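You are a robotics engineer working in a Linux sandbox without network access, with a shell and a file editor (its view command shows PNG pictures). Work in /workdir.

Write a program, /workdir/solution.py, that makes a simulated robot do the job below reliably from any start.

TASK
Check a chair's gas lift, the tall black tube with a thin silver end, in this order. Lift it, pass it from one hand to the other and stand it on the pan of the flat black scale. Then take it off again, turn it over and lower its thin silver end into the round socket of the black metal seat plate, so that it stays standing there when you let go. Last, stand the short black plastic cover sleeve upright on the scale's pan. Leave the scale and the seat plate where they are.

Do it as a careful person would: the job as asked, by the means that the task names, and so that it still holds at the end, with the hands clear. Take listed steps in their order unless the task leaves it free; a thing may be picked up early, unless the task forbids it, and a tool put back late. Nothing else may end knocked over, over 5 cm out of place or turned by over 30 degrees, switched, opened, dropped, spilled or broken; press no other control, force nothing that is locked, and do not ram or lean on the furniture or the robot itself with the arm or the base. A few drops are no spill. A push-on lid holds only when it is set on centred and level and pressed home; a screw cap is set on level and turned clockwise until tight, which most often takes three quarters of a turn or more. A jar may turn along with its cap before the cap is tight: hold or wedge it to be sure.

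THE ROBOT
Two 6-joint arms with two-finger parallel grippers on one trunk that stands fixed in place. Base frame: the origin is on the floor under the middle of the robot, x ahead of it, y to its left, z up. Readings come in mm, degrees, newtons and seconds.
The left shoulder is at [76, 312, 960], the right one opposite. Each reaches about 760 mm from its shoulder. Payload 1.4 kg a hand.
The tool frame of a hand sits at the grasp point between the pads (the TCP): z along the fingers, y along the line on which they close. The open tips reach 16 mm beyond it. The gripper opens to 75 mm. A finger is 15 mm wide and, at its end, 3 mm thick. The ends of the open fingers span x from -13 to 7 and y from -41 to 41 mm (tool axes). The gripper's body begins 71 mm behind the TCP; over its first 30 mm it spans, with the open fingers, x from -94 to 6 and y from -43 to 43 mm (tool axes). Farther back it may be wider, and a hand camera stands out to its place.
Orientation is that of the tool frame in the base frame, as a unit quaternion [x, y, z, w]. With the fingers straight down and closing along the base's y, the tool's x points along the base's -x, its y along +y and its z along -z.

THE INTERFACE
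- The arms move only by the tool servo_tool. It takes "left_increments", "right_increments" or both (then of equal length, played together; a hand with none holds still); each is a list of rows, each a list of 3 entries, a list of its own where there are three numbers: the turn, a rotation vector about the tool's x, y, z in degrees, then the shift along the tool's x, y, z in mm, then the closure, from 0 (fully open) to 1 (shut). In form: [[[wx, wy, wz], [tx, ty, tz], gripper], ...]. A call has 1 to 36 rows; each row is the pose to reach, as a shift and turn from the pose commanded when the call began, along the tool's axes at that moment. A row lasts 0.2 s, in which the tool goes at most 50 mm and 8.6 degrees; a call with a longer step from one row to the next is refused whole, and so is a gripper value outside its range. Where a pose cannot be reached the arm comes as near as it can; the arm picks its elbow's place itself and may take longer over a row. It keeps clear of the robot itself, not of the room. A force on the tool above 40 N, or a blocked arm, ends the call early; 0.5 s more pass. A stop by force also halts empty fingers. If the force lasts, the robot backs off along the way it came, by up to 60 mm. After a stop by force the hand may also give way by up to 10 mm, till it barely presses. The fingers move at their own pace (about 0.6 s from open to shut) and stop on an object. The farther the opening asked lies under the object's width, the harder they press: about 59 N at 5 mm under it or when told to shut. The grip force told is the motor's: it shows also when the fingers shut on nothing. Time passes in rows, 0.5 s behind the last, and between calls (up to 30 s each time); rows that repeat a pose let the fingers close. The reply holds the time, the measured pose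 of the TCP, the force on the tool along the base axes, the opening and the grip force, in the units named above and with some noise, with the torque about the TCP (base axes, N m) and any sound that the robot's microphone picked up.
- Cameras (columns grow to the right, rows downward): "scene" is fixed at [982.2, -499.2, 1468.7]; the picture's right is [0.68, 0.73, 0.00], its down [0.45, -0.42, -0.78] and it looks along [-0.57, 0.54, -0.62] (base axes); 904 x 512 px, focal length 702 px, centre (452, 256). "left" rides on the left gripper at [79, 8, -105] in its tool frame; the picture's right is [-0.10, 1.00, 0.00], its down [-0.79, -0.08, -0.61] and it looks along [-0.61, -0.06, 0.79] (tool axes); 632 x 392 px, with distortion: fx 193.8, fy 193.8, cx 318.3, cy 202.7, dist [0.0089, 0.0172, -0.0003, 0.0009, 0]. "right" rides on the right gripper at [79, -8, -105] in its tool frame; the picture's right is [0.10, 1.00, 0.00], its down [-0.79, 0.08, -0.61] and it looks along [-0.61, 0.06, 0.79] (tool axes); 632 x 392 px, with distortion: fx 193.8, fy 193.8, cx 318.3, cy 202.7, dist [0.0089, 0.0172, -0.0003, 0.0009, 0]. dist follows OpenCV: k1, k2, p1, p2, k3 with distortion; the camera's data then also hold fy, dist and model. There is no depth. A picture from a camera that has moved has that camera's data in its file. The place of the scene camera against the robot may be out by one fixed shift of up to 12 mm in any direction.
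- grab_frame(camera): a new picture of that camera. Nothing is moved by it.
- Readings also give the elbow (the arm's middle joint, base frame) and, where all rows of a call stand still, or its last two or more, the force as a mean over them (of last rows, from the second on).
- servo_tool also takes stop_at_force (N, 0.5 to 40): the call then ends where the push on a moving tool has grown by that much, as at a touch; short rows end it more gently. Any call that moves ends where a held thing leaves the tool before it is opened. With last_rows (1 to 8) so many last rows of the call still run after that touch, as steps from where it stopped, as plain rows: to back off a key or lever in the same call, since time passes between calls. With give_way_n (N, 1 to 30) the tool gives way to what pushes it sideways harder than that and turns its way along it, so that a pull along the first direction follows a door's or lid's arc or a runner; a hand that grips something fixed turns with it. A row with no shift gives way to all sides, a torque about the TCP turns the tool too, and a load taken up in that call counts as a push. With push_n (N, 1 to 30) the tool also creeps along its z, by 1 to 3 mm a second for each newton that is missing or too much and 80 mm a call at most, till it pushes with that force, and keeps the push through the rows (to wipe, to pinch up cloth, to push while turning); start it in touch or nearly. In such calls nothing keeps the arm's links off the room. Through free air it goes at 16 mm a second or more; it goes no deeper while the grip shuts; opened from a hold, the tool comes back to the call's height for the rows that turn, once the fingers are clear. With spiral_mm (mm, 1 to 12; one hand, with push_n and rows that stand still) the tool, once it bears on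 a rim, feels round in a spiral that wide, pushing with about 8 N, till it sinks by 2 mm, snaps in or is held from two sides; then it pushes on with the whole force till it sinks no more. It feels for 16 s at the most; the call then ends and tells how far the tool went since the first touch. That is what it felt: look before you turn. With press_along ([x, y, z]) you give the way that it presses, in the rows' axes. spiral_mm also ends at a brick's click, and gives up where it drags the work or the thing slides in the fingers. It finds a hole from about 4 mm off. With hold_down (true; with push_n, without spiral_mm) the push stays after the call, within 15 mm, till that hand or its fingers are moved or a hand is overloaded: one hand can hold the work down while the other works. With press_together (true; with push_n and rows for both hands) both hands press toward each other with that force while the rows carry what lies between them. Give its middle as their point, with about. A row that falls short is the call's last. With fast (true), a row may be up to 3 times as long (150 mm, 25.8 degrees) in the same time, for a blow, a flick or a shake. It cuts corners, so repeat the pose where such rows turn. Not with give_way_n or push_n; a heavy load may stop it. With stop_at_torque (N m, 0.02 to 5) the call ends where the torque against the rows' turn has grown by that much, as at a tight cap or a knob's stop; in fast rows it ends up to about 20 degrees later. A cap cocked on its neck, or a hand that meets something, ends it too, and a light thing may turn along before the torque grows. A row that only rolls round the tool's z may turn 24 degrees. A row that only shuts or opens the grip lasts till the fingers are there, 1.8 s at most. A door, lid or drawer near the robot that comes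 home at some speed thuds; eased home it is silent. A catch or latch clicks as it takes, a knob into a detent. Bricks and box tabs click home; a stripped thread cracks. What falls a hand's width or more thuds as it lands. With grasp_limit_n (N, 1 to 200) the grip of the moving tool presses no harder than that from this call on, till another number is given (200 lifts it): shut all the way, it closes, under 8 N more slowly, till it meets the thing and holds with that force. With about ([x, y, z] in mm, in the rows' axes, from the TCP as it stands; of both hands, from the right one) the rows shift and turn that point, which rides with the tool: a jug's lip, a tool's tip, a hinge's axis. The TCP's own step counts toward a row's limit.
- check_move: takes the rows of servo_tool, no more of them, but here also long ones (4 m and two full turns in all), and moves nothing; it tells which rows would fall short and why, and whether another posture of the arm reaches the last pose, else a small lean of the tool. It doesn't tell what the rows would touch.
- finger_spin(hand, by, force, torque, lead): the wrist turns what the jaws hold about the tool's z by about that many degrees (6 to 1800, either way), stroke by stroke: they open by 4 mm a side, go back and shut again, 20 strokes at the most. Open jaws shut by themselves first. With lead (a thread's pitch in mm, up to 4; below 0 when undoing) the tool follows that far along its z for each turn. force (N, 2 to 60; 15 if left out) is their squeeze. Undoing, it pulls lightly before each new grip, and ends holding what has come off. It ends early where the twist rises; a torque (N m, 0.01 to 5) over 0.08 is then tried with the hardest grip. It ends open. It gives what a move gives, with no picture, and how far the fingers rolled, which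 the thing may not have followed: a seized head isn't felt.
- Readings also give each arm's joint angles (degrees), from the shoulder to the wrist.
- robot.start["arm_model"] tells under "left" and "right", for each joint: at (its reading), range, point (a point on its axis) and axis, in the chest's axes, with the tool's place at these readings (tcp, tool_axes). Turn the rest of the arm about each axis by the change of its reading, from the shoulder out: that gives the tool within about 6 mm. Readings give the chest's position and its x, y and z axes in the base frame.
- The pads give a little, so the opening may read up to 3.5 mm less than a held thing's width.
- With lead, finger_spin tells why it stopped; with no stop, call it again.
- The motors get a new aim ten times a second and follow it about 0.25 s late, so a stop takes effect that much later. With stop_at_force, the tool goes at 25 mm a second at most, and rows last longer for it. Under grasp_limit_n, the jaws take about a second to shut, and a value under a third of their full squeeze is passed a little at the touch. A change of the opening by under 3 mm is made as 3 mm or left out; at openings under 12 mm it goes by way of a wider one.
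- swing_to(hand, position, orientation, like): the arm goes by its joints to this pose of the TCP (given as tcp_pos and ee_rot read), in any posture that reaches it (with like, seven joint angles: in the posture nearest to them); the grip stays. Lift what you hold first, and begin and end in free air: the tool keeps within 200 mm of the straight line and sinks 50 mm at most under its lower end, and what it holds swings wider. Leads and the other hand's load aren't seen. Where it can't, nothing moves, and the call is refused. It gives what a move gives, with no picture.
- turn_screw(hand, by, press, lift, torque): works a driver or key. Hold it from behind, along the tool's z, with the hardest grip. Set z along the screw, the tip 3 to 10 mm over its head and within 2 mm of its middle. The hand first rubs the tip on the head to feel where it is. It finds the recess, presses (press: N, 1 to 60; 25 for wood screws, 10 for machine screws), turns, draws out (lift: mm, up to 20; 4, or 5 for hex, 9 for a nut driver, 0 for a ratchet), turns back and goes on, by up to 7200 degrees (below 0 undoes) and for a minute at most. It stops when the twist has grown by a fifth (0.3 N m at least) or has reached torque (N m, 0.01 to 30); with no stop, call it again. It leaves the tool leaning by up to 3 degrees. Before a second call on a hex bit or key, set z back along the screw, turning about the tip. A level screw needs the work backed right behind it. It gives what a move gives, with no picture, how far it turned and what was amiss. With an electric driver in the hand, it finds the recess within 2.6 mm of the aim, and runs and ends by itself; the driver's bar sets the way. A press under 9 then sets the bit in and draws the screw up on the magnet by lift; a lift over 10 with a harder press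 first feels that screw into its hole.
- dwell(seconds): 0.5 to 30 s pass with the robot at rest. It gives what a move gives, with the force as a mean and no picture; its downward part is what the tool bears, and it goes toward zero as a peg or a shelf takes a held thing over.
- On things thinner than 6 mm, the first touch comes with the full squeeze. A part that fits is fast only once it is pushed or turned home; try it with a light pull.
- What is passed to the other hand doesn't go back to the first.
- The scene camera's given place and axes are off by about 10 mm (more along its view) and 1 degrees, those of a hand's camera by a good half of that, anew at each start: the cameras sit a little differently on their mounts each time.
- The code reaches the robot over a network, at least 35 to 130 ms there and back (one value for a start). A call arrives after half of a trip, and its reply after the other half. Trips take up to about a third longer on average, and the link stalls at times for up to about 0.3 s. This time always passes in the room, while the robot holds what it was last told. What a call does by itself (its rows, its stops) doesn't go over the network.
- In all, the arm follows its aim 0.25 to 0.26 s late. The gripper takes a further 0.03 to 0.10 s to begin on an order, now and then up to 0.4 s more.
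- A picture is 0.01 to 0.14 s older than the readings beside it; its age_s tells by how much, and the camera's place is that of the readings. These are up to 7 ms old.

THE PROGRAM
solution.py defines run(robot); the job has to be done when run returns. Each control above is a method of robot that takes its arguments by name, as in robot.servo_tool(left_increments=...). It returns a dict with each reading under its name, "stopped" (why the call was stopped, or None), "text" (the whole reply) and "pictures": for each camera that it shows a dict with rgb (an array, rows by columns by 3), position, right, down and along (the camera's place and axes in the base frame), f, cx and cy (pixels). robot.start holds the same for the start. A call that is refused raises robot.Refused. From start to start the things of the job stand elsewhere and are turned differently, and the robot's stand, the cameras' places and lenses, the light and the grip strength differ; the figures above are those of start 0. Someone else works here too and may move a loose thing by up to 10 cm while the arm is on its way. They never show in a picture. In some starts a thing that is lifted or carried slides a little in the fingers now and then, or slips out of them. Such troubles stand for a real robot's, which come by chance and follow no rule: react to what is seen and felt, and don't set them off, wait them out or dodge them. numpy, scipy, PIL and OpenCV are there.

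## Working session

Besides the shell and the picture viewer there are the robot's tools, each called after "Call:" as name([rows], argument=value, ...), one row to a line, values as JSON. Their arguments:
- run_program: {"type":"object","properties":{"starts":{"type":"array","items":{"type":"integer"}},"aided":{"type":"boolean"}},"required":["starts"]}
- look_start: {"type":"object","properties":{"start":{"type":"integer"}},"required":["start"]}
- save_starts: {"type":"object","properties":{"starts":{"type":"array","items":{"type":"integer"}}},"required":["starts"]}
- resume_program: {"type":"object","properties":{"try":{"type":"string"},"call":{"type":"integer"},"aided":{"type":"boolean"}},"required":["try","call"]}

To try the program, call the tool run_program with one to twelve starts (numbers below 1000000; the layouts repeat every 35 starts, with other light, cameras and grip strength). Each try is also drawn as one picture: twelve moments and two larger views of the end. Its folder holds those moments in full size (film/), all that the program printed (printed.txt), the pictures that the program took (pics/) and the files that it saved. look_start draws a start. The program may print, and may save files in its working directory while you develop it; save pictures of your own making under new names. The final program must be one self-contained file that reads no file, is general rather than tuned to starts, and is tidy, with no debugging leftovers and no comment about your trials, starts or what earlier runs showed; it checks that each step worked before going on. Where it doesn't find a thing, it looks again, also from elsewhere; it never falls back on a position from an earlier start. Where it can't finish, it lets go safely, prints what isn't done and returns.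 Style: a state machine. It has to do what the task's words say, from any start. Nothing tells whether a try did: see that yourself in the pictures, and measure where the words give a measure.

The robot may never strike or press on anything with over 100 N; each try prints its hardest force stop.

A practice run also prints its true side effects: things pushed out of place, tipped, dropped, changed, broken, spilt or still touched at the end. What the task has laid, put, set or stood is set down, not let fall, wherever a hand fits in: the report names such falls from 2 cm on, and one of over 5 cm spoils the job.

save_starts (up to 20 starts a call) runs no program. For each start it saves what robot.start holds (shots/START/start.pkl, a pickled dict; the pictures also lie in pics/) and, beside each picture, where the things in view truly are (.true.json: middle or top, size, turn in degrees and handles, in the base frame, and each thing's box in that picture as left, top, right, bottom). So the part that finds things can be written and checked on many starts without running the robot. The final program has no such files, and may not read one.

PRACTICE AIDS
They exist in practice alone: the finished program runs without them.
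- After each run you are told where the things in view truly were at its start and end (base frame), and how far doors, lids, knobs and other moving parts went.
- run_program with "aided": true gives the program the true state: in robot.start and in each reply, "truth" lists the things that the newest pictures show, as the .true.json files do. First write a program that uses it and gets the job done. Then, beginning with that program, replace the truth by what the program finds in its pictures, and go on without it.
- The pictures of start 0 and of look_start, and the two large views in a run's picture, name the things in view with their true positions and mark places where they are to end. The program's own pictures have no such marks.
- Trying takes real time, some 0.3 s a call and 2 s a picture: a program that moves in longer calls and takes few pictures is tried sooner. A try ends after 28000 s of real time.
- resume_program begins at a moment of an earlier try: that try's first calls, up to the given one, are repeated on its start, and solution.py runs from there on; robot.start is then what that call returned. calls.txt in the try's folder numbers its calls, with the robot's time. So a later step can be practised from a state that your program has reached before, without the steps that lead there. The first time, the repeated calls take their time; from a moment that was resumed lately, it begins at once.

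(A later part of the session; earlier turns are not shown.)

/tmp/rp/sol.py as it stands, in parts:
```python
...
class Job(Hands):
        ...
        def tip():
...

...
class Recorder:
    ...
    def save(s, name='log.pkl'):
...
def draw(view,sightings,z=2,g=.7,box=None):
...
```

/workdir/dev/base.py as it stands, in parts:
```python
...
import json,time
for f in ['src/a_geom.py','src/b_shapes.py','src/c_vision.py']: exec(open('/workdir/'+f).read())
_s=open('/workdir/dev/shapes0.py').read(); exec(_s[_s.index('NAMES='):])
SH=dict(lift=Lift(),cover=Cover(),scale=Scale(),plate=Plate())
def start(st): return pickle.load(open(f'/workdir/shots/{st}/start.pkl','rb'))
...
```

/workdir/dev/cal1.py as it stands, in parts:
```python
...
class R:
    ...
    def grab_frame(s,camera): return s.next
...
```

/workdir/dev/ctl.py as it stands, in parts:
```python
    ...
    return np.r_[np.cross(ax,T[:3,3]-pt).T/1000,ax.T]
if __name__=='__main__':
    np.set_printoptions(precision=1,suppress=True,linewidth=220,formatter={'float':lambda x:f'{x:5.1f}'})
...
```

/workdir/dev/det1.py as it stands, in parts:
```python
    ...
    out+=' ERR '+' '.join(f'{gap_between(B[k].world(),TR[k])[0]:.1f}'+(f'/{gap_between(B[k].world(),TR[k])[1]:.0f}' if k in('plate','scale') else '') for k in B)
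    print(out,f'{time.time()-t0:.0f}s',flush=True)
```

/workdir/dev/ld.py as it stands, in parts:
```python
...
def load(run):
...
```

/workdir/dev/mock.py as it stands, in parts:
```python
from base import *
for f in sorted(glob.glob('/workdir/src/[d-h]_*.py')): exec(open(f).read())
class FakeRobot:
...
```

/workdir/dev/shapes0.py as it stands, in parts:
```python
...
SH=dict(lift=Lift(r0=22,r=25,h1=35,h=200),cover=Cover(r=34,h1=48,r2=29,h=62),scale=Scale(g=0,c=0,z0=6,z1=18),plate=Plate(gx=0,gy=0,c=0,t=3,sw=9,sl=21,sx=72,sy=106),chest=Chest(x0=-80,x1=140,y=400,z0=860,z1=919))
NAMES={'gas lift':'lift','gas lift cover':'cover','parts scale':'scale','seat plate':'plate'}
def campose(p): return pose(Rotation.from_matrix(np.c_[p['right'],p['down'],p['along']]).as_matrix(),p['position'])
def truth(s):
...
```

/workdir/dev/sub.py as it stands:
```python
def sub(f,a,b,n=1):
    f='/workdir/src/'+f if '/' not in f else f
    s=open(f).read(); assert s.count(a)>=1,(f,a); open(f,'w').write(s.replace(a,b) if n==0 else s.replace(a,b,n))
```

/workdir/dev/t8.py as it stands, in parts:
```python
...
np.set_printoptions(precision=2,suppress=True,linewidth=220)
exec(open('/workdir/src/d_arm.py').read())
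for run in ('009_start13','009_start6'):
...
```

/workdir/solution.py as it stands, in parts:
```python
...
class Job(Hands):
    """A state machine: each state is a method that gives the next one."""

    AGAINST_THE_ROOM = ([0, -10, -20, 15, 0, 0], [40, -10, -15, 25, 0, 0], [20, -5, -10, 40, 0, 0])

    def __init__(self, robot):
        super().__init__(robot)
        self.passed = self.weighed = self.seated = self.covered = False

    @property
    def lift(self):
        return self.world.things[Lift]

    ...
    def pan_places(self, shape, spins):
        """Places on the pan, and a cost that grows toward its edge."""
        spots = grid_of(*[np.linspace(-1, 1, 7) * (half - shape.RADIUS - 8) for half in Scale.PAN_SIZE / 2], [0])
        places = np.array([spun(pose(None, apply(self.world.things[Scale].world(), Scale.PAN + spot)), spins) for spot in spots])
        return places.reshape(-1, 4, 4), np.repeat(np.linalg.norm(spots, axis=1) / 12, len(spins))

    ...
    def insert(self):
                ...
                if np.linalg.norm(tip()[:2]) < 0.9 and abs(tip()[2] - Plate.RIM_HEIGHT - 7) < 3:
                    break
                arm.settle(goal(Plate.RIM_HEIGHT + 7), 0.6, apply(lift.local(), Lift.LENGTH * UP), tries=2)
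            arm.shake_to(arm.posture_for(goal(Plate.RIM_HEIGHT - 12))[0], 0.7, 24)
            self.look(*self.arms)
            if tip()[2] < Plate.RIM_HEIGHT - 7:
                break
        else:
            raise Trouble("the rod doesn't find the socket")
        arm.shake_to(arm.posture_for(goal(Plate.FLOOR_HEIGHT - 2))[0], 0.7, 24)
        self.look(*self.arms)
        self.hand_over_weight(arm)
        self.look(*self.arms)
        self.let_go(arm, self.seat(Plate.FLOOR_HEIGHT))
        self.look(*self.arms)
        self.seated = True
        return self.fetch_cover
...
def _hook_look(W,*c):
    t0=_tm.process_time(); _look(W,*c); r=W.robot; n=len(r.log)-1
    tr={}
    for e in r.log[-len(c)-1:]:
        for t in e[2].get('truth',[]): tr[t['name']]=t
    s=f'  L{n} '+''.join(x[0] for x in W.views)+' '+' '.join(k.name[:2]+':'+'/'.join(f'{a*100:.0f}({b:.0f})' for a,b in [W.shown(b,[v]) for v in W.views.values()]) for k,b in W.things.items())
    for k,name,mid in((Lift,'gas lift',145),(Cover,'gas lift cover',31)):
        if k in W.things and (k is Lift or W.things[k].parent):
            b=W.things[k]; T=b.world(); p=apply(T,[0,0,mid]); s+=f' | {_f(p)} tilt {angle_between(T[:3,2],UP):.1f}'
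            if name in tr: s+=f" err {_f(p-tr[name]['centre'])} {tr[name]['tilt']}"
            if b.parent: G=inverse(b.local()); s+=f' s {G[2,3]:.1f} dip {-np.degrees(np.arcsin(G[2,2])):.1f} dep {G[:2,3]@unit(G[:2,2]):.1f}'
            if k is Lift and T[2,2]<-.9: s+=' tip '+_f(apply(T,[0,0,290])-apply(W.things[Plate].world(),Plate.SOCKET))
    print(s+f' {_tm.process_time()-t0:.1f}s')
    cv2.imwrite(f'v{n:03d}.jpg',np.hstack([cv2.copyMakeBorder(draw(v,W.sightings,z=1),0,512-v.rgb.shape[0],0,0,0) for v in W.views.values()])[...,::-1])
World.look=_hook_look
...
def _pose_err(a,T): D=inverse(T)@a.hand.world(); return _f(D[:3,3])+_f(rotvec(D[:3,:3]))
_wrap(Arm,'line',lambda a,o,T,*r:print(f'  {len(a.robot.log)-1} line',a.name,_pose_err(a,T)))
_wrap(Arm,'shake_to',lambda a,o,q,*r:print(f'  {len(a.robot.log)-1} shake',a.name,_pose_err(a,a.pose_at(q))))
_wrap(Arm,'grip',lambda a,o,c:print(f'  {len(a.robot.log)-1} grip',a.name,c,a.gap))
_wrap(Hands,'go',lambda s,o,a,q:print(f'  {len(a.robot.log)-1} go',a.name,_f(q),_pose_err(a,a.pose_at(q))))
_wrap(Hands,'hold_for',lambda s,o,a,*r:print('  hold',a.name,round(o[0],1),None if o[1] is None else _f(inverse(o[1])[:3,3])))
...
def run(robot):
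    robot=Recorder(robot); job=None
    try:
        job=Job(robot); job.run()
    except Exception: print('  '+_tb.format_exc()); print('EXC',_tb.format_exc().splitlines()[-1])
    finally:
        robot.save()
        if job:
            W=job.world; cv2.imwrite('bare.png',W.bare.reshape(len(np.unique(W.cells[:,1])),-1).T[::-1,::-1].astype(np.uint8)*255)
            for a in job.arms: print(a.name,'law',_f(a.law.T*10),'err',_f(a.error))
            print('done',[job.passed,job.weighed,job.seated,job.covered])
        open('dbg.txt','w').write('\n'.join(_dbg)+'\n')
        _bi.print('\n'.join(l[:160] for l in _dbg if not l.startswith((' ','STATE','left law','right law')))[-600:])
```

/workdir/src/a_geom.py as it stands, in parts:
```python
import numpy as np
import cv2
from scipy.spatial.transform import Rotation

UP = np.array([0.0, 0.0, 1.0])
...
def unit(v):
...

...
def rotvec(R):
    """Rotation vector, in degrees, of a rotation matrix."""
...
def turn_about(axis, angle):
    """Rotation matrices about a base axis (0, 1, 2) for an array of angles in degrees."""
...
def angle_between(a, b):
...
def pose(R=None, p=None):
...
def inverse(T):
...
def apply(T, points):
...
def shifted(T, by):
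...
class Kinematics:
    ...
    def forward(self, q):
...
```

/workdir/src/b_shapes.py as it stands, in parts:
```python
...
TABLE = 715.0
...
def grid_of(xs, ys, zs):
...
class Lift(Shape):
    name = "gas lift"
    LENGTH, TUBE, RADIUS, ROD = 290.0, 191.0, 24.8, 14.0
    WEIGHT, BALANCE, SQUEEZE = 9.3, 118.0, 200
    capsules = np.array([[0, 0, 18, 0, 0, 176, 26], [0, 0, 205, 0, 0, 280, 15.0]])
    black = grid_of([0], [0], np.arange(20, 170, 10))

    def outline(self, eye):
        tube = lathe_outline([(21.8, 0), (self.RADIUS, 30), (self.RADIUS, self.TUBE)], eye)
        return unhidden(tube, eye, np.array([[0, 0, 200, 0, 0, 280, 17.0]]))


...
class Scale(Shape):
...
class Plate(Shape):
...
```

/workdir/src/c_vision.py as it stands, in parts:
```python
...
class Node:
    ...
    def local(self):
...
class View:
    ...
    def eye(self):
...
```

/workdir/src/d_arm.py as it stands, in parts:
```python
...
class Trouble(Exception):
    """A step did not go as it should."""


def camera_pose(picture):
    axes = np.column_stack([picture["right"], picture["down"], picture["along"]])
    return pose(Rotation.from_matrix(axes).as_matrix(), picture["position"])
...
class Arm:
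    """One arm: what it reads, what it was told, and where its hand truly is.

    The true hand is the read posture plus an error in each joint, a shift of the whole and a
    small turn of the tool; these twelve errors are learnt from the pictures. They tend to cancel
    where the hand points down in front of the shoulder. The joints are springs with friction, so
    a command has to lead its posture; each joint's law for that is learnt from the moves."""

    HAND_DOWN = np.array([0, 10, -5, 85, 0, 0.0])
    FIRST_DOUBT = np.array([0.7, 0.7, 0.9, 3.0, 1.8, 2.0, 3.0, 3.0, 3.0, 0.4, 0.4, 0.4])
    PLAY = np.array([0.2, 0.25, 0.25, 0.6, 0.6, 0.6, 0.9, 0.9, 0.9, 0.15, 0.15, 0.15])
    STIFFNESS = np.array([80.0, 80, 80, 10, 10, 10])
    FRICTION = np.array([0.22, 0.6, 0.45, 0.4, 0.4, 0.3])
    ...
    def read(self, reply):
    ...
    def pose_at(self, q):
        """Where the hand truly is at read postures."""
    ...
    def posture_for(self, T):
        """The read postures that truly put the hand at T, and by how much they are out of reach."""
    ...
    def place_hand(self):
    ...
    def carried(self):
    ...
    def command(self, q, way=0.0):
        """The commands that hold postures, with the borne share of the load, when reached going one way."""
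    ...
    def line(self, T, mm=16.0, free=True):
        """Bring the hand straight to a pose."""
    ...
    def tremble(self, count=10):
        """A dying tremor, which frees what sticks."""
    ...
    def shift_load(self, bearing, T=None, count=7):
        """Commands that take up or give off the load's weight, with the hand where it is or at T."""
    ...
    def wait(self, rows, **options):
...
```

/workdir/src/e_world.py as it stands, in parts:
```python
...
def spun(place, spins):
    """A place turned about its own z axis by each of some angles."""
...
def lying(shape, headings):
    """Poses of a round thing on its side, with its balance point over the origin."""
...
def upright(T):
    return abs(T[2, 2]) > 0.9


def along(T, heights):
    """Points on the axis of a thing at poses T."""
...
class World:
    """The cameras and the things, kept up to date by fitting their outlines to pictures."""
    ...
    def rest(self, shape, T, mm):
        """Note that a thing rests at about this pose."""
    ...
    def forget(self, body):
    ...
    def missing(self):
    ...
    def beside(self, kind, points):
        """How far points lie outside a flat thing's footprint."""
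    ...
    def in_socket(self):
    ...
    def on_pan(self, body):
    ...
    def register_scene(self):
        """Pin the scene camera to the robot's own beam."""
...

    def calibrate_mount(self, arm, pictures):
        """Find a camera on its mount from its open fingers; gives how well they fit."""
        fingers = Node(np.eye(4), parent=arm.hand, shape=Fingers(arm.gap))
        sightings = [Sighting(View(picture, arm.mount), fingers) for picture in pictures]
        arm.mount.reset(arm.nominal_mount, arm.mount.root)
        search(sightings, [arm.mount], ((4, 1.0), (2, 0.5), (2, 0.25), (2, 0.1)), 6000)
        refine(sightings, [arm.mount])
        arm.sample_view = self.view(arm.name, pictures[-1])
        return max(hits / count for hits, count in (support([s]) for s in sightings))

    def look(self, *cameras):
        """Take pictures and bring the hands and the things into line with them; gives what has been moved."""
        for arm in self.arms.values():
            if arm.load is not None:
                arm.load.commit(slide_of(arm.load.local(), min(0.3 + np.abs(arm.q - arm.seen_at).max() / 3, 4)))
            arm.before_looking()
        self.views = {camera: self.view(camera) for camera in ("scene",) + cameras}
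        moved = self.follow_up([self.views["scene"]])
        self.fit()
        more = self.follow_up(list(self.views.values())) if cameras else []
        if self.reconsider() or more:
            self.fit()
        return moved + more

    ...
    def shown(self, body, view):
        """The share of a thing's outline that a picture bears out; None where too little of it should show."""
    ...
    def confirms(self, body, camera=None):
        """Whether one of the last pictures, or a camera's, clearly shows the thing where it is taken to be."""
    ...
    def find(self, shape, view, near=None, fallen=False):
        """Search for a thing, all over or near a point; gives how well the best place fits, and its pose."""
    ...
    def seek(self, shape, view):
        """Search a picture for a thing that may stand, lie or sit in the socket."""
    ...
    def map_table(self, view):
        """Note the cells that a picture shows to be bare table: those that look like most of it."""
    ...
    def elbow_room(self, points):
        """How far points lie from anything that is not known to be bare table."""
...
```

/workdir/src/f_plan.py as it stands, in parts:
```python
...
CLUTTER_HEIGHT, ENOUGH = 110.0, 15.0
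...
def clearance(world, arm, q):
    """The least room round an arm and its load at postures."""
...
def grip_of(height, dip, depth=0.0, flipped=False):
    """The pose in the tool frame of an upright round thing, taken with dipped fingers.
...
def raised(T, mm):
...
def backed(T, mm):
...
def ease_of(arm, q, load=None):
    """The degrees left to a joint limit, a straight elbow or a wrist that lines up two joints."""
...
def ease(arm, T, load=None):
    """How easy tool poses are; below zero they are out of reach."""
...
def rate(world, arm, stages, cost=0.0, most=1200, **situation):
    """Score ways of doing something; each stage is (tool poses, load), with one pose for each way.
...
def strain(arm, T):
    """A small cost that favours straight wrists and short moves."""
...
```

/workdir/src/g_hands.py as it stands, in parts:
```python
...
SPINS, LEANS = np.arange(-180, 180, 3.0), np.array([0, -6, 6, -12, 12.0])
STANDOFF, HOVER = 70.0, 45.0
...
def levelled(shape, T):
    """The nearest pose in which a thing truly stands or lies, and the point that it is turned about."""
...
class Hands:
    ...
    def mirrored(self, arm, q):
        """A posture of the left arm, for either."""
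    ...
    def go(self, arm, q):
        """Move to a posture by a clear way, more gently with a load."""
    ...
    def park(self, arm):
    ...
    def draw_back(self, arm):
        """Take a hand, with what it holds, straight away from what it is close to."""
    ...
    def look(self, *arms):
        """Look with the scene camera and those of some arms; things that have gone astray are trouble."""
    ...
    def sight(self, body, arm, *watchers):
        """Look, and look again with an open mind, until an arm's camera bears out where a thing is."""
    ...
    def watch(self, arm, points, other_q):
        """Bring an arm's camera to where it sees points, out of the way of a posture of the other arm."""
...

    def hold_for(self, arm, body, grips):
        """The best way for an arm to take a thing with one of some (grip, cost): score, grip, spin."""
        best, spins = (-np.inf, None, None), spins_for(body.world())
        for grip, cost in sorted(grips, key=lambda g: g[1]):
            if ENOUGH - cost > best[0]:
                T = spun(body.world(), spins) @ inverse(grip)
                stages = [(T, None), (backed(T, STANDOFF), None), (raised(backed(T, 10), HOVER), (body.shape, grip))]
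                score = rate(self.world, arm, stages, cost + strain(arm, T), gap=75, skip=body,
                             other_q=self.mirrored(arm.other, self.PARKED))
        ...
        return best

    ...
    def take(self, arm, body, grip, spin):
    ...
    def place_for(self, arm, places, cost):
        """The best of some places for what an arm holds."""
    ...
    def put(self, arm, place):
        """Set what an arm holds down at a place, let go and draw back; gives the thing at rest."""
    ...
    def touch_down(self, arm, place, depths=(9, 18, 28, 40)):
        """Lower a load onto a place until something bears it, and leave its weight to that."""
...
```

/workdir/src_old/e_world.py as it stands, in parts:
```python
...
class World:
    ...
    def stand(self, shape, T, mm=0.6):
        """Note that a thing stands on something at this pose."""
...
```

```bash
cd /workdir; cat > src/h_job.py <<'EOF'


# ---------------------------------------------------------------- the job

# Grips, each with a cost. ROD_UP and ROD_DOWN take the tube so that the hand is at ease with that end up or down.
BY_THE_ROD = [(grip_of(235, dip, 6), cost) for dip, cost in ((40, 0), (28, 4), (52, 4))]
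ROD_UP = [(grip_of(128, dip, depth), (dip - 18) / 3 - (depth + 2) / 2) for dip in (18, 30) for depth in (-2, -9)]
ROD_DOWN = [(grip_of(112, dip, depth, True), abs(dip - 18) / 4 - (depth + 2) / 2) for dip in (18, 11, 27) for depth in (-2, -9)]
ROUND_THE_COVER = [(grip_of(height, dip, depth), (45 - dip) / 8 + 3 - depth)
                   for height, dip in ((34, 45), (40, 34), (47, 26), (56, 21)) for depth in (3, -3, -9, -14, -18, -22, -26)]


class Job(Hands):
    """A state machine: each state is a method that gives the next one.

    Most of them return to decide, which goes by how things stand, so the work is taken up again
    at the right step after any trouble."""

    AGAINST_THE_ROOM = ([0, -10, -20, 15, 0, 0], [40, -10, -15, 25, 0, 0], [20, -5, -10, 40, 0, 0])
    OVER_THE_TABLE = ([-12, 8, -10, 85, 0, 0], [24, 12, -12, 85, 0, 0], [0, 30, -38, 85, 0, 0], [55, 0, -10, 85, 0, 0])
    MOST_STEPS, MOST_TROUBLES = 70, 14

    def __init__(self, robot):
        super().__init__(robot)
        self.passed = self.weighed = self.seated = self.covered = False

    @property
    def lift(self):
        return self.world.things[Lift]

    @property
    def cover(self):
        return self.world.things[Cover]

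    @property
    def holder(self):
        return next((arm for arm in self.arms if arm.load is not None), None)

    def run(self):
        state, troubles = self.survey, 0
        for _ in range(self.MOST_STEPS):
            try:
                state = state()
            except MISHAPS as trouble:
                print(f"Trouble in {state.__name__}: {trouble}")
                state, troubles = self.recover, troubles + 1
            if state is None:
                return print("The gas lift is weighed and stands in the socket; the cover sleeve stands on the scale.")
            if troubles > self.MOST_TROUBLES:
                break
        self.give_up()

    def decide(self):
        world, arm = self.world, self.holder
        if world.missing():
            return self.search
        if not world.bare.any():
            return self.chart
        self.seated = self.weighed and world.in_socket()
        self.covered = self.covered and self.seated and world.on_pan(self.cover)
        if arm is None:
            return self.inspect if self.covered else self.take_cover if self.seated else self.take_lift
        if arm.load is self.cover:
            return self.stand_cover
        rod_down, height = arm.load.local()[0, 2] > 0, inverse(arm.load.local())[2, 3]
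        if rod_down:
            return self.insert if self.weighed else self.lay_down
        if not self.passed:
            return self.pass_over if arm is self.left and height > Lift.TUBE else self.stand_aside
        return self.lay_down if self.weighed and abs(height - Lift.BALANCE) < 35 else self.weigh

    # -- finding things

    def survey(self):
        """Calibrate the cameras and find the things in the scene camera's picture."""
        world = self.world
        world.register_scene()
        for shape in world.missing():
            fit, T = world.find(shape, world.views["scene"])
            if fit > PLAIN:
                world.rest(shape, T, 6)
        self.look()
        for arm in self.arms:
            pictures, postures = [self.robot.start["pictures"][arm.name]], list(self.AGAINST_THE_ROOM)
            while world.calibrate_mount(arm, pictures) < 0.88 and postures:
                self.go(arm, self.mirrored(arm, postures.pop()))
                pictures.append(self.robot.grab_frame(camera=arm.name)["pictures"][arm.name])
        self.look(*self.arms)
        return self.decide

    def search(self):
        """Look for what is missing with all cameras, from here and then from elsewhere."""
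        world = self.world
        guesses = {shape: (LIKELY, None) for shape in world.missing()}
        for arm, q in [(None, None)] + [(arm, q) for q in self.OVER_THE_TABLE for arm in self.arms]:
            if arm is not None and arm.load is None:
                self.park(arm.other)
                self.go(arm, self.mirrored(arm, q))
            self.look(*self.arms)
            for shape in world.missing():
                for view in world.views.values():
                    guesses[shape] = max(guesses[shape], world.seek(shape, view), key=lambda guess: guess[0])
                if guesses[shape][0] > PLAIN:
                    world.rest(shape, guesses[shape][1], 10)
            if not world.missing():
                break
        for shape in world.missing():
            if guesses[shape][1] is None:
                raise Trouble(f"the {shape.name} isn't to be found")
            world.rest(shape, guesses[shape][1], 10)
        self.look(*self.arms)
        return self.decide

    def chart(self):
        """Map the bare table, where the lift can be laid down for a new grip."""
        for q in self.OVER_THE_TABLE[:2]:
            for view in self.world.views.values():
                self.world.map_table(view)
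            self.go(self.right, self.mirrored(self.right, q))
            self.look(self.right)
        self.world.map_table(self.world.views["right"])
        return self.decide

    # -- the gas lift

    def grips_for_the_socket(self):
        """ROD_DOWN, with the costs raised by how hard each grip makes it to reach the socket."""
        seat = spun(self.world.seat(), SPINS)
        return [(grip, cost + ENOUGH - ease(self.right, seat @ inverse(grip), (self.lift.shape, grip)).max())
                for grip, cost in ROD_DOWN]

    def take_lift(self):
        left, right, stands = self.left, self.right, upright(self.lift.world())
        if self.passed:
            ways = [(right, self.grips_for_the_socket())] * (self.weighed and not stands)
            ways += [(right, ROD_UP), (right, ROD_DOWN), (left, ROD_UP), (left, ROD_DOWN)]
        else:
            ways = [(left, BY_THE_ROD)] * stands + [(left, ROD_UP), (right, ROD_UP), (left, ROD_DOWN), (right, ROD_DOWN)]
        for arm, grips in ways:
            _, grip, spin = self.hold_for(arm, self.lift, grips)
            if grip is not None:
                if arm is left:
                    self.passed = self.weighed = False
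                self.take(arm, self.lift, grip, spin)
                return self.decide
        raise Trouble("no hand reaches the gas lift")

    def pan_places(self, shape, spins):
        """Places on the pan, and a cost that grows toward its edge."""
        spots = grid_of(*[np.linspace(-1, 1, 9) * (half - shape.RADIUS - 8) for half in Scale.PAN_SIZE / 2], [0])
        places = [spun(pose(None, apply(self.world.things[Scale].world(), Scale.PAN + spot)), spins) for spot in spots]
        return np.concatenate(places), np.repeat(np.linalg.norm(spots, axis=1) / 5, len(spins))

    def pass_over(self):
        """The left hand holds the lift by its rod over the scale, and the right one takes the tube."""
        world, giver, taker, lift, grip = self.world, self.left, self.right, self.lift, ROD_UP[0][0]

        def take_over(place, giver_q):
            T = spun(place, SPINS) @ inverse(grip)
            cost = strain(taker, T) - ease(taker, raised(T, -60), (lift.shape, grip))
            return rate(world, taker, [(T, None), (backed(T, STANDOFF), None)], cost, gap=75, skip=lift, other_q=giver_q)

        self.park(taker)
        places, cost = self.pan_places(lift.shape, SPINS[::2])
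        score = rate(world, taker, [(places @ inverse(grip), (lift.shape, grip))], cost, skip=lift, other_q=self.PARKED)
        options = []
        for rise in (65, 105):
            place = raised(pose(None, places[score.argmax(), :3, 3]), rise)
            T = spun(place, SPINS[::3]) @ inverse(lift.local())
            given = rate(world, giver, [(T, giver.carried()), (backed(T, STANDOFF), None)], strain(giver, T) + rise / 10)
            options += [(easy + take_over(place, q).max(), q) for easy, q in zip(given, giver.posture_for(T)[0]) if easy > -np.inf]
        best, q = max(options, key=lambda option: option[0], default=(-np.inf, None))
        if best == -np.inf:
            raise Trouble("the hands find no place to meet")
        self.go(giver, q)
        self.sight(lift, giver)
        self.close_on(taker, lift, grip, SPINS[take_over(lift.world(), giver.q).argmax()])
        giver.load = None
        play({giver: giver.shift_load(0.0), taker: taker.shift_load(1.0)})
        giver.grip(0.0)
        self.passed = True
        giver.line(backed(giver.hand.world(), STANDOFF))
        self.sight(lift, taker, giver)
        return self.decide

    def weigh(self):
        self.park(self.left)
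        lift = self.put(self.right, self.place_for(self.right, *self.pan_places(self.lift.shape, SPINS)))
        self.right.wait(8)
        self.weighed = self.weighed or self.world.on_pan(lift)
        return self.decide

    def free_place(self, arm, stand, taker, grip):
        """A place on the bare table for what an arm holds, where an arm can take it with another grip."""
        world, shape = self.world, arm.load.shape
        spots = world.cells[world.elbow_room(world.cells) > 30][::7 if stand else 2]
        places = np.tile(spun(np.eye(4), SPINS[::3]) if stand else lying(shape, np.arange(0, 360, 7.5)), (len(spots), 1, 1, 1))
        places[..., :3, 3] += spots[:, None]
        room = world.elbow_room(along(places, shape.BALANCE * np.array([0.1, 0.6, 1.1, 1.55, 2.35])))
        bulk_room = room[..., :4].min(-1)
        cost = np.maximum(90 - bulk_room, 0) / 12 + np.maximum(40 - room[..., 4], 0) / 15
        if stand:
            cost = cost - ease(taker, places @ inverse(grip), (shape, grip)).max(1, keepdims=True)
            return self.place_for(arm, places.reshape(-1, 4, 4), cost.ravel())
        places, cost = places[bulk_room > 30], cost[bulk_room > 30]
        grasps = [spun(places, lean) @ inverse(grip) for lean in LEANS[:3]]
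        cost = cost - np.max([np.minimum(ease(taker, T), ease(taker, raised(T, HOVER), (shape, grip))) - abs(lean) / 3
                              for T, lean in zip(grasps, LEANS)], axis=0)
        keep, fingers = np.argsort(cost)[:6000], arm.load.local()[2, :3]
        spin = -np.degrees(np.arctan2(fingers[1], fingers[0]))
        return self.place_for(arm, np.concatenate([spun(places[keep], spin + lean) for lean in LEANS]),
                              np.concatenate([cost[keep] + abs(lean) / 3 for lean in LEANS]))

    def stand_aside(self):
        """Stand the lift where the left hand can take it by the rod."""
        self.put(self.holder, self.free_place(self.holder, True, self.left, BY_THE_ROD[0][0]))
        return self.decide

    def lay_down(self):
        """Lay the lift on the table, to take it the other way round."""
        grip = min(self.grips_for_the_socket() if self.weighed else ROD_UP, key=lambda g: g[1])[0]
        self.put(self.holder, self.free_place(self.holder, False, self.holder, grip))
        return self.decide

    def insert(self):
        """Lower the rod into the socket, with the left camera watching, and let go."""
        arm, lift, world = self.right, self.lift, self.world
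        T = spun(world.seat(Plate.RIM_HEIGHT + 14), SPINS) @ inverse(lift.local())
        stages = [(T, arm.carried()), (raised(T, 30), arm.carried()), (raised(backed(T, STANDOFF), -45), None)]
        score = rate(world, arm, stages, strain(arm, T), gap=75, other_q=self.PARKED)
        if not np.isfinite(score).any():
            raise Trouble("the right arm doesn't reach the socket")
        spin = SPINS[score.argmax()]

        def goal(tip_height, aside=0.0):
            return shifted(spun(world.seat(tip_height), spin), aside) @ inverse(lift.local())

        points = along(world.seat(Plate.RIM_HEIGHT), np.linspace(30, Lift.LENGTH, 6))
        self.watch(self.left, points, arm.posture_for(goal(Plate.RIM_HEIGHT))[0])
        self.go(arm, arm.posture_for(goal(Plate.RIM_HEIGHT + HOVER))[0])
        self.sight(lift, *self.arms[::-1])
        self.find_socket(goal)
        for _ in range(3):
            arm.line(goal(Plate.FLOOR_HEIGHT - 3), 7.0, free=False)
            play({arm: arm.shift_load(0.0)})
            arm.tremble()
            self.look(*self.arms)
            if np.linalg.norm(world.tip() - Plate.FLOOR_HEIGHT * UP) < 5:
                self.let_go(arm, world.seat(), 1.5)
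                return self.decide
        raise Trouble("the rod sticks in the socket")

    def find_socket(self, goal, pecks=12):
        """Aim the rod's tip by sight and dip it; where it meets the rim, try again a little to the side."""
        arm, world = self.right, self.world
        for peck in range(pecks):
            aside = 0.55 * np.sqrt(peck) * turn_about(2, 137.5 * peck)[:, 0]
            for _ in range(5):
                arm.line(goal(Plate.RIM_HEIGHT + 16, aside), 10.0)
                arm.line(goal(Plate.RIM_HEIGHT + 6, aside), 7.0)
                if np.linalg.norm((world.tip() - aside)[:2]) < 1.2:
                    self.look(*self.arms)
                    if np.linalg.norm((world.tip() - aside)[:2]) < 0.7:
                        break
            arm.line(goal(Plate.RIM_HEIGHT - 10, aside), 7.0, free=False)
            self.look(*self.arms)
            if world.tip()[2] < Plate.RIM_HEIGHT - 4 and np.linalg.norm(world.tip()[:2]) < 6:
                return
        raise Trouble("the rod doesn't find the socket")

    # -- the cover sleeve

    def take_cover(self):
        holds = [(arm, *self.hold_for(arm, self.cover, ROUND_THE_COVER)) for arm in self.arms]
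        arm, _, grip, spin = max(holds, key=lambda hold: hold[1])
        if grip is None:
            raise Trouble("no hand reaches the cover sleeve")
        self.take(arm, self.cover, grip, spin)
        return self.decide

    def stand_cover(self):
        arm = self.holder
        self.put(arm, self.place_for(arm, *self.pan_places(self.cover.shape, SPINS)))
        self.covered = True
        return self.decide

    # -- the end, and trouble

    def inspect(self):
        """With the hands clear, see that both things still stand where they should."""
        for arm in self.arms:
            self.park(arm)
        self.look(*self.arms)
        for arm, body in ((self.right, self.lift), (self.left, self.cover)):
            if not self.world.confirms(body):
                self.watch(arm, along(body.world(), np.linspace(0.3, 1.5, 4) * body.shape.BALANCE), arm.other.q)
                self.sight(body, arm)
                self.park(arm)
        return None if self.world.in_socket() and self.world.on_pan(self.cover) else self.decide

    def recover(self):
        """Let things come to rest, free the hands and see how things stand."""
        self.left.wait(5)
        for arm in self.arms:
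            if arm.load is not None and not arm.holds():
                self.world.forget(arm.load)
                arm.load, arm.bearing = None, 0.0
        for arm in sorted(self.arms, key=lambda a: a.load is not None):
            if arm.load is not None:
                play({arm: arm.shift_load(1.0)})
            elif arm.closure:
                arm.grip(0.0)
            if self.world.missing() or clearance(self.world, arm, arm.q) < 25:
                self.draw_back(arm)
        self.look(*self.arms)
        return self.decide

    def give_up(self):
        """Set down what is held, take the hands away and tell what is left to do."""
        arm = self.holder
        if arm is not None:
            with suppress(*MISHAPS):
                grip = arm.load.local()
                self.put(arm, self.free_place(arm, arm.load.shape.LENGTH < 100, arm, grip))
        if self.holder is not None:
            with suppress(*MISHAPS):
                self.touch_down(arm, arm.load.world(), np.arange(15, 400, 15))
            self.world.forget(arm.load)
            arm.load, arm.bearing = None, 0.0
        for arm in self.arms:
            with suppress(*MISHAPS):
                arm.grip(0.0)
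                self.draw_back(arm)
                self.park(arm)
        steps = {"passing the gas lift from hand to hand": self.passed, "standing it on the scale": self.weighed,
                 "standing it in the socket": self.seated, "standing the cover sleeve on the scale": self.covered}
        print("Not done:", "; ".join(step for step, done in steps.items() if not done) or "the last check")


def run(robot):
    Job(robot).run()
EOF
python3 - <<'EOF'
import sys; sys.path.insert(0,'/workdir/dev')
from sub import sub
sub('a_geom.py','import numpy as np\nimport cv2\n','from contextlib import suppress\n\nimport cv2\nimport numpy as np\n')
sub('d_arm.py','''    """A step did not go as it should."""
''','''    """A step did not go as it should."""


MISHAPS = (Trouble, ArithmeticError, LookupError, ValueError)
''')
sub('g_hands.py','(raised(backed(T, 10), HOVER), (body.shape, grip))','(raised(T, HOVER), (body.shape, grip))')
EOF
cat > dev/hooks.py <<'EOF'

# ---- development hooks
import traceback as _tb, functools as _ft, sys as _sys
np.set_printoptions(suppress=True,linewidth=200,precision=1)
import builtins as _bi
_dbg=[]
def print(*a):
    _dbg.append(' '.join(map(str,a)))
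    e=_sys.exc_info()[1]
    if e is not None and not isinstance(e,Trouble): _dbg.append('  '+_tb.format_exc().replace('\n','\n  '))
def _f(v): return '['+' '.join(f'{x:.1f}' for x in np.ravel(v))+']'
_look=World.look
def _hook_look(W,*c):
    t0=_tm.process_time(); out=_look(W,*c); r=W.robot; n=len(r.log)-1
    tr={}
    for e in r.log[-len(c)-1:]:
        for t in e[2].get('truth',[]): tr[t['name']]=t
    s=f'  L{n} '+''.join(x[0] for x in W.views)+' '+' '.join(k.name[:2]+':'+'/'.join('-' if a is None else f'{a*100:.0f}' for a in [W.shown(b,v) for v in W.views.values()]) for k,b in W.things.items())
    held=any(a.load is not None for a in W.arms.values())
    for k,name,mid in((Lift,'gas lift',145),(Cover,'gas lift cover',31)):
        if k in W.things and (k is Lift)!=(Lift in W.things and Plate in W.things and W.in_socket() and (held or W.things[Lift].parent is None and _state[0] in('take_cover','stand_cover','inspect'))):
            b=W.things[k]; T=b.world(); p=apply(T,[0,0,mid]); s+=f' | {_f(p)} t{angle_between(T[:3,2],UP):.1f}'
            if name in tr: s+=f" err {_f(p-tr[name]['centre'])} {tr[name]['tilt']}"
            if b.parent: G=inverse(b.local()); s+=f' s{G[2,3]:.0f} dip{-np.degrees(np.arcsin(G[2,2])):.0f} dep{G[:2,3]@unit(G[:2,2]):.0f}'
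            if k is Lift and T[2,2]<-.9 and Plate in W.things: s+=' tip '+_f(W.tip())
    print(s+f' {_tm.process_time()-t0:.1f}s')
    cv2.imwrite(f'v{n:03d}.jpg',np.hstack([cv2.copyMakeBorder(draw(v,W.sightings,z=1),0,512-v.rgb.shape[0],0,0,0) for v in W.views.values()])[...,::-1])
    return out
World.look=_hook_look
def _wrap(cls,name,after=None,before=None):
    f=getattr(cls,name)
    @_ft.wraps(f)
    def g(s,*a,**k):
        if before: before(s,*a)
        out=f(s,*a,**k)
        if after: after(s,out,*a)
        return out
    setattr(cls,name,g)
def _pose_err(a,T): H=a.hand.world(); return _f(H[:3,3]-T[:3,3])+_f(rotvec(H[:3,:3]@T[:3,:3].T))
def _tip(a):
    if a.load is not None and isinstance(a.load.shape,Lift) and a.load.world()[2,2]<-.9: return ' tip '+_f(_job[0].world.tip())
    return ''
_wrap(Arm,'line',lambda a,o,T,*r:print(f'  {len(a.robot.log)-1} line',a.name[0],_pose_err(a,T)+_tip(a)))
_wrap(Arm,'grip',lambda a,o,c:print(f'  {len(a.robot.log)-1} grip',a.name[0],c,a.gap))
_wrap(Arm,'follow',lambda a,o,p,mm=28,*r:mm>20 and print(f'  {len(a.robot.log)-1} go',a.name[0],len(p),np.round(p[-1]).astype(int).tolist(),_pose_err(a,a.pose_at(p[-1]))))
_wrap(Hands,'hold_for',lambda s,o,a,*r:print('  hold',a.name,round(o[0],1),None if o[1] is None else _f(inverse(o[1])[:3,3])+f' dip {-np.degrees(np.arcsin(inverse(o[1])[2,2])):.0f}'))
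_wrap(World,'find',lambda s,o,sh,*r:print('  find',sh.name,round(o[0],2),_f(o[1][:3,3])+_f(o[1][:3,2])))
_wrap(World,'reconsider',lambda s,o:o and print('  reconsidered'))
_wrap(World,'calibrate_mount',lambda s,o,a,v:print('  mount',a.name,round(o,2),_f(a.mount.root@a.mount.z)))
_state=['']; _job=[None]
def _enter(s,n):
    _state[0]=n; print('STATE',n,len(s.left.robot.log)-1,'t',max(e[2].get('t',0) for e in s.left.robot.log))
for _n in 'survey search chart take_lift pass_over weigh stand_aside lay_down insert take_cover stand_cover inspect recover give_up'.split():
    _wrap(Job,_n,before=lambda s,_n=_n:_enter(s,_n))
def run(robot):
    robot=Recorder(robot); job=None
    try:
        job=_job[0]=Job(robot); job.run()
    except Exception: print('EXC',_tb.format_exc().splitlines()[-1]); print('  '+_tb.format_exc().replace('\n','\n  '))
    finally:
        robot.save()
        if job:
            W=job.world; cv2.imwrite('bare.png',W.bare.T[::-1,::-1].astype(np.uint8)*255)
            for a in job.arms: print(' ',a.name,'law',_f(a.law.T*10),'err',_f(a.error))
        open('dbg.txt','w').write('\n'.join(_dbg)+'\n')
        _bi.print('\n'.join(l[:110] for l in _dbg if not l.startswith((' ','STATE'))).replace('The gas lift is weighed and stands in the socket; the cover sleeve stands on the scale.','OK')[-600:])
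EOF
sh dev/mk.sh; cat > dev/fake.py <<'EOF'
"""A kinematic stand-in for the robot, to exercise planning and the state machine without pictures."""
from base import *
import sys,io
for f in sorted(glob.glob('/workdir/src/[d-h]_*.py')): exec(open(f).read())
def play(commands,**o):
    for a,c in commands.items():
        a.aim=c[-1]; q=a.aim.copy()
        for _ in range(3): q=a.aim-(a.command(q)-q)
        a.q=q; a.place_hand()
        if a.load is not None:
            W=a.W; T=a.load.world(); sh=a.load.shape
            if T[2,2]<-.9: low=W.tip()[2]-31
            else: P,pt=levelled(sh,T); low=pt[2]-(0 if upright(T) else sh.RADIUS)-TABLE-18*(W.beside(Scale,pt[None])[0]<0)
            if low<0: a.q=a.posture_for(raised(a.hand.world(),-low))[0]; a.place_hand()
        a.gap=75 if not a.closure else a.want
class FakeRobot:
    class Refused(Exception): pass
    def __init__(s,st): s.start=start(st)
def fake(st,edit=None,verbose=False):
    J=Job(FakeRobot(st)); W=J.world; T=truth(st)
    if edit: edit(T)
    for k in T: W.rest(SH[k],T[k],.5)
    log=[]
    for a in J.arms: a.W=W; a.learn=lambda *x:None; a.law[:,1:3]=1e-3; a.sample_view=W.view(a.name,J.robot.start['pictures'][a.name])
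    W.views={c:W.view(c,J.robot.start['pictures'][c]) for c in ('scene','right')}
    W.look=lambda *c:[]; W.confirms=lambda *a:True; W.shown=lambda *a:1
    def chart():
        c=W.cells; ok=(c[:,0]>270)&(c[:,0]<900)&(c[:,1]>-750)&(c[:,1]<350)&(W.beside(Scale,c)>10)&(W.beside(Plate,c)>15)&~((c[:,0]>720)&(c[:,1]<-550))
        W.bare=ok.reshape(W.bare.shape); W.room=10*cv2.distanceTransform(np.pad(W.bare.astype(np.uint8),1),cv2.DIST_L2,5)-5; return J.decide
    J.chart=chart; J.survey=J.decide
    co=J.close_on
    def close_on(arm,body,grip,spin):
        arm.want=2*(14 if inverse(grip)[2,3]>191 else body.shape.RADIUS); co(arm,body,grip,spin)
        G=inverse(grip); log.append(f'{arm.name[0]}:{G[2,3]:.0f}/{-np.degrees(np.arcsin(G[2,2])):.0f}/{G[0,3]:.0f} e{ease_of(arm,arm.q):.0f}')
    J.close_on=close_on
    lg=J.let_go
    def let_go(arm,T,mm): log.append(f'@{T[0,3]:.0f},{T[1,3]:.0f} e{ease_of(arm,arm.q):.0f}'+(f' c{np.linalg.norm(apply(inverse(W.things[Scale].world()),T[:3,3])[:2]-[0,18]):.0f}' if abs(T[2,3]-733)<1 else '')); return lg(arm,T,mm)
    J.let_go=let_go
    state=J.decide; t0=time.time(); n=0
    while state is not None and n<40:
        n+=1
        if verbose and state.__name__!='decide': log.append(state.__name__)
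        try: state=state()
        except Trouble as e: log.append(f'TROUBLE {state.__name__} {e}'); break
    return J,' | '.join(log)+f' {time.time()-t0:.0f}s'
if __name__=='__main__':
    for st in map(int,sys.argv[1:]): print(st,fake(st)[1],flush=True)
EOF
cd dev; python3 fake.py 0 5; python3 - <<'EOF'
from fake import *
J=Job(FakeRobot(0))
for q in (J.PARKED,)+J.OVER_THE_TABLE+J.AGAINST_THE_ROOM: print(q,J.left.kin.forward(np.array(q,float))[:3,3])
EOF
```

```text
[ 42. -15.   0.  85.   0.   0.] [ 218.78  443.07 1095.48]
[-12, 8, -10, 85, 0, 0] [ 338.87  240.95 1046.06]
[24, 12, -12, 85, 0, 0] [ 331.32  420.95 1035.  ]
[0, 30, -38, 85, 0, 0] [ 457.44  300.2  1038.08]
[55, 0, -10, 85, 0, 0] [ 215.22  521.73 1082.11]
[0, -10, -20, 15, 0, 0] [ 459.85  300.2  1414.05]
[40, -10, -15, 25, 0, 0] [ 374.98  564.42 1333.83]
[20, -5, -10, 40, 0, 0] [ 452.13  442.89 1202.87]Traceback (most recent call last):
  File "/workdir/dev/fake.py", line 47, in <module>
    for st in map(int,sys.argv[1:]): print(st,fake(st)[1],flush=True)
                                              ~~~~^^^^
  File "/workdir/dev/fake.py", line 43, in fake
    try: state=state()
               ~~~~~^^
  File "<string>", line 138, in take_lift
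TypeError: can't multiply sequence by non-int of type 'numpy.bool'
```

```bash
cd /workdir/dev; python3 - <<'EOF'
from sub import sub
sub('e_world.py','return abs(T[2, 2]) > 0.9','return bool(abs(T[2, 2]) > 0.9)')
EOF
(timeout 560 python3 fake.py $(seq 0 2 34) > /tmp/f0.txt 2>&1 &  timeout 560 python3 fake.py $(seq 1 2 33) > /tmp/f1.txt 2>&1; wait); sort -n /tmp/f0.txt /tmp/f1.txt | cut -c1-220
```

```text
                                                                      ~~^^^^^^^^^^^^^^^^^^^^
                                                                      ~~^^^^^^^^^^^^^^^^^^^^
                                              ~~~~^^^^
                                              ~~~~^^^^
               ~~~~~^^
               ~~~~~^^
    arm.want=2*(14 if inverse(grip)[2,3]>191 else body.shape.RADIUS); co(arm,body,grip,spin)
    arm.want=2*(14 if inverse(grip)[2,3]>191 else body.shape.RADIUS); co(arm,body,grip,spin)
    for st in map(int,sys.argv[1:]): print(st,fake(st)[1],flush=True)
    for st in map(int,sys.argv[1:]): print(st,fake(st)[1],flush=True)
    try: state=state()
    try: state=state()
  File "/workdir/dev/fake.py", line 33, in close_on
  File "/workdir/dev/fake.py", line 33, in close_on
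  File "/workdir/dev/fake.py", line 43, in fake
  File "/workdir/dev/fake.py", line 43, in fake
  File "/workdir/dev/fake.py", line 47, in <module>
  File "/workdir/dev/fake.py", line 47, in <module>
  File "<string>", line 120, in close_on
  File "<string>", line 120, in close_on
  File "<string>", line 136, in take
  File "<string>", line 136, in take
  File "<string>", line 144, in take_lift
  File "<string>", line 144, in take_lift
  File "<string>", line 77, in sight
  File "<string>", line 77, in sight
KeyError: 'left'
KeyError: 'left'
Traceback (most recent call last):
Traceback (most recent call last):
```

```bash
cd /workdir/dev; sed -i "s/for c in ('scene','right')}/for c in ('scene','right','left')}/" fake.py
export OMP_NUM_THREADS=1; (timeout 560 python3 fake.py $(seq 0 2 34) > /tmp/f0.txt 2>&1 &  timeout 560 python3 fake.py $(seq 1 2 33) > /tmp/f1.txt 2>&1; wait); cat /tmp/f0.txt /tmp/f1.txt | sort -sn | cut -c1-220 | tail -40
```

```text
0 l:235/40/6 e39 | r:128/18/-2 e36 | @472,40 e37 c0 | r:128/18/-2 e37 | @513,-474 e24 | r:112/-11/-2 e15 | TROUBLE insert the right arm doesn't reach the socket 2s
1 l:235/40/6 e30 | r:128/18/-2 e39 | @508,-88 e34 c0 | r:128/18/-2 e34 | @310,-266 e32 | r:112/-18/-2 e15 | TROUBLE insert the right arm doesn't reach the socket 3s
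2 l:235/40/6 e34 | r:128/18/-2 e39 | @458,11 e35 c0 | r:128/18/-2 e35 | @361,-670 e23 | r:112/-18/-2 e19 | TROUBLE insert the right arm doesn't reach the socket 2s
3 l:235/40/6 e32 | r:128/18/-2 e37 | @414,90 e38 c0 | r:128/18/-2 e38 | @395,-617 e25 | r:112/-18/-2 e21 | TROUBLE insert the right arm doesn't reach the socket 2s
4 l:235/40/6 e34 | r:128/18/-2 e38 | @491,-10 e37 c0 | r:128/18/-2 e37 | @358,-671 e19 | r:112/-18/-2 e19 | TROUBLE insert the right arm doesn't reach the socket 2s
5 l:235/40/6 e35 | r:128/18/-2 e40 | @458,-10 e33 c0 | r:128/18/-2 e33 | @361,-650 e24 | r:112/-18/-2 e21 | TROUBLE insert the right arm doesn't reach the socket 2s
6 l:235/40/6 e39 | r:128/18/-2 e35 | @493,40 e36 c0 | r:128/18/-2 e36 | @493,-534 e18 | r:112/-11/-2 e18 | TROUBLE insert the right arm doesn't reach the socket 3s
7 l:235/40/6 e40 | r:128/18/-2 e32 | @458,-101 e29 c0 | r:128/18/-2 e29 | @325,-281 e32 | r:112/-18/-2 e20 | TROUBLE insert the right arm doesn't reach the socket 4s
8 l:235/40/6 e26 | r:128/18/-2 e40 | @489,-102 e31 c21 | r:128/18/-2 e31 | @503,-524 e19 | r:112/-11/-2 e17 | TROUBLE insert the right arm doesn't reach the socket 2s
9 l:235/40/6 e31 | r:128/18/-2 e33 | @542,-10 e35 c0 | r:128/18/-2 e35 | @503,-524 e19 | r:112/-11/-2 e17 | TROUBLE insert the right arm doesn't reach the socket 2s
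10 l:235/40/6 e33 | r:128/18/-2 e34 | @534,-10 e35 c0 | r:128/18/-2 e35 | @502,-444 e24 | r:112/-11/-2 e19 | TROUBLE insert the right arm doesn't reach the socket 2s
11 l:235/40/6 e40 | r:128/18/-2 e35 | @493,40 e36 c0 | r:128/18/-2 e36 | @361,-670 e23 | r:112/-18/-2 e19 | TROUBLE insert the right arm doesn't reach the socket 2s
12 l:235/40/6 e28 | r:128/18/-2 e29 | @563,40 e30 c0 | r:128/18/-2 e30 | @459,-466 e21 | r:112/-18/-2 e25 | TROUBLE insert the right arm doesn't reach the socket 2s
13 l:235/40/6 e37 | r:128/18/-2 e31 | @540,40 e32 c0 | r:128/18/-2 e32 | @395,-331 e28 | r:112/-18/-2 e27 | TROUBLE insert the right arm doesn't reach the socket 2s
14 l:235/40/6 e37 | r:128/18/-2 e35 | @467,-92 e29 c9 | r:128/18/-2 e29 | @358,-671 e19 | r:112/-18/-2 e19 | TROUBLE insert the right arm doesn't reach the socket 2s
15 l:235/40/6 e39 | r:128/18/-2 e36 | @522,-15 e36 c0 | r:128/18/-2 e36 | @370,-200 e35 | r:112/-18/-2 e36 | TROUBLE insert the right arm doesn't reach the socket 2s
16 l:235/40/6 e38 | r:128/18/-2 e35 | @489,40 e36 c0 | r:128/18/-2 e36 | @361,-670 e23 | r:112/-18/-2 e19 | TROUBLE insert the right arm doesn't reach the socket 2s
17 l:235/40/6 e35 | r:128/18/-2 e37 | @500,-10 e38 c0 | r:128/18/-2 e38 | @522,-484 e17 | r:112/-11/-2 e17 | TROUBLE insert the right arm doesn't reach the socket 2s
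18 l:235/40/6 e36 | r:128/18/-2 e36 | @458,-65 e30 c0 | r:128/18/-2 e30 | @473,-576 e19 | r:112/-11/-2 e17 | TROUBLE insert the right arm doesn't reach the socket 3s
19 l:235/40/6 e30 | r:128/18/-2 e40 | @508,-123 e32 c0 | r:128/18/-2 e32 | @360,-546 e23 | r:112/-18/-2 e30 | TROUBLE insert the right arm doesn't reach the socket 2s
20 l:235/40/6 e34 | r:128/18/-2 e35 | @492,40 e36 c0 | r:128/18/-2 e36 | @361,-650 e24 | r:112/-18/-2 e21 | TROUBLE insert the right arm doesn't reach the socket 2s
21 l:235/40/6 e30 | r:128/18/-2 e31 | @408,-29 e29 c0 | r:128/18/-2 e29 | @493,-534 e18 | r:112/-18/-2 e16 | TROUBLE insert the right arm doesn't reach the socket 3s
22 l:235/40/6 e37 | r:128/18/-2 e39 | @458,-43 e31 c0 | r:128/18/-2 e31 | @449,-476 e20 | r:112/-18/-2 e26 | TROUBLE insert the right arm doesn't reach the socket 2s
23 l:235/40/6 e33 | r:128/18/-2 e37 | @508,-31 e37 c0 | r:128/18/-2 e37 | @493,-534 e18 | r:112/-18/-2 e16 | TROUBLE insert the right arm doesn't reach the socket 2s
24 l:235/40/6 e32 | r:128/18/-2 e40 | @458,-4 e34 c0 | r:128/18/-2 e34 | @340,-200 e37 | r:112/-18/-2 e39 | TROUBLE insert the right arm doesn't reach the socket 3s
25 l:235/40/6 e35 | r:128/18/-2 e35 | @489,40 e36 c0 | r:128/18/-2 e36 | @361,-650 e24 | r:112/-18/-2 e21 | TROUBLE insert the right arm doesn't reach the socket 2s
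26 l:235/40/6 e36 | r:128/18/-2 e40 | @458,-5 e34 c0 | r:128/18/-2 e34 | @513,-494 e22 | r:112/-18/-2 e16 | TROUBLE insert the right arm doesn't reach the socket 2s
27 l:235/40/6 e36 | r:128/18/-2 e40 | @421,40 e34 c0 | r:128/18/-2 e34 | @459,-466 e21 | r:112/-18/-2 e25 | TROUBLE insert the right arm doesn't reach the socket 2s
28 l:235/40/6 e39 | r:128/18/-2 e37 | @426,-10 e30 c0 | r:128/18/-2 e30 | @503,-524 e19 | r:112/-11/-2 e17 | TROUBLE insert the right arm doesn't reach the socket 2s
29 l:235/40/6 e35 | r:128/18/-2 e41 | @458,-27 e32 c0 | r:128/18/-2 e32 | @503,-524 e19 | r:112/-11/-2 e17 | TROUBLE insert the right arm doesn't reach the socket 2s
30 l:235/40/6 e39 | r:128/18/-2 e37 | @457,40 e37 c0 | r:128/18/-2 e37 | @395,-391 e23 | r:112/-18/-2 e17 | TROUBLE insert the right arm doesn't reach the socket 2s
31 l:235/40/6 e38 | r:128/18/-2 e40 | @458,-15 e33 c0 | r:128/18/-2 e33 | @503,-524 e19 | r:112/-11/-2 e17 | TROUBLE insert the right arm doesn't reach the socket 2s
32 l:235/40/6 e33 | r:128/18/-2 e37 | @458,-56 e30 c0 | r:128/18/-2 e30 | @318,-711 e22 | r:112/-18/-2 e17 | TROUBLE insert the right arm doesn't reach the socket 4s
33 l:235/40/6 e34 | r:128/18/-2 e37 | @505,-10 e37 c0 | r:128/18/-2 e37 | @503,-524 e19 | r:112/-11/-2 e17 | TROUBLE insert the right arm doesn't reach the socket 2s
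34 l:235/40/6 e39 | r:128/18/-2 e36 | @508,3 e37 c0 | r:128/18/-2 e37 | @350,-300 e31 | r:112/-18/-2 e24 | TROUBLE insert the right arm doesn't reach the socket 2s
```

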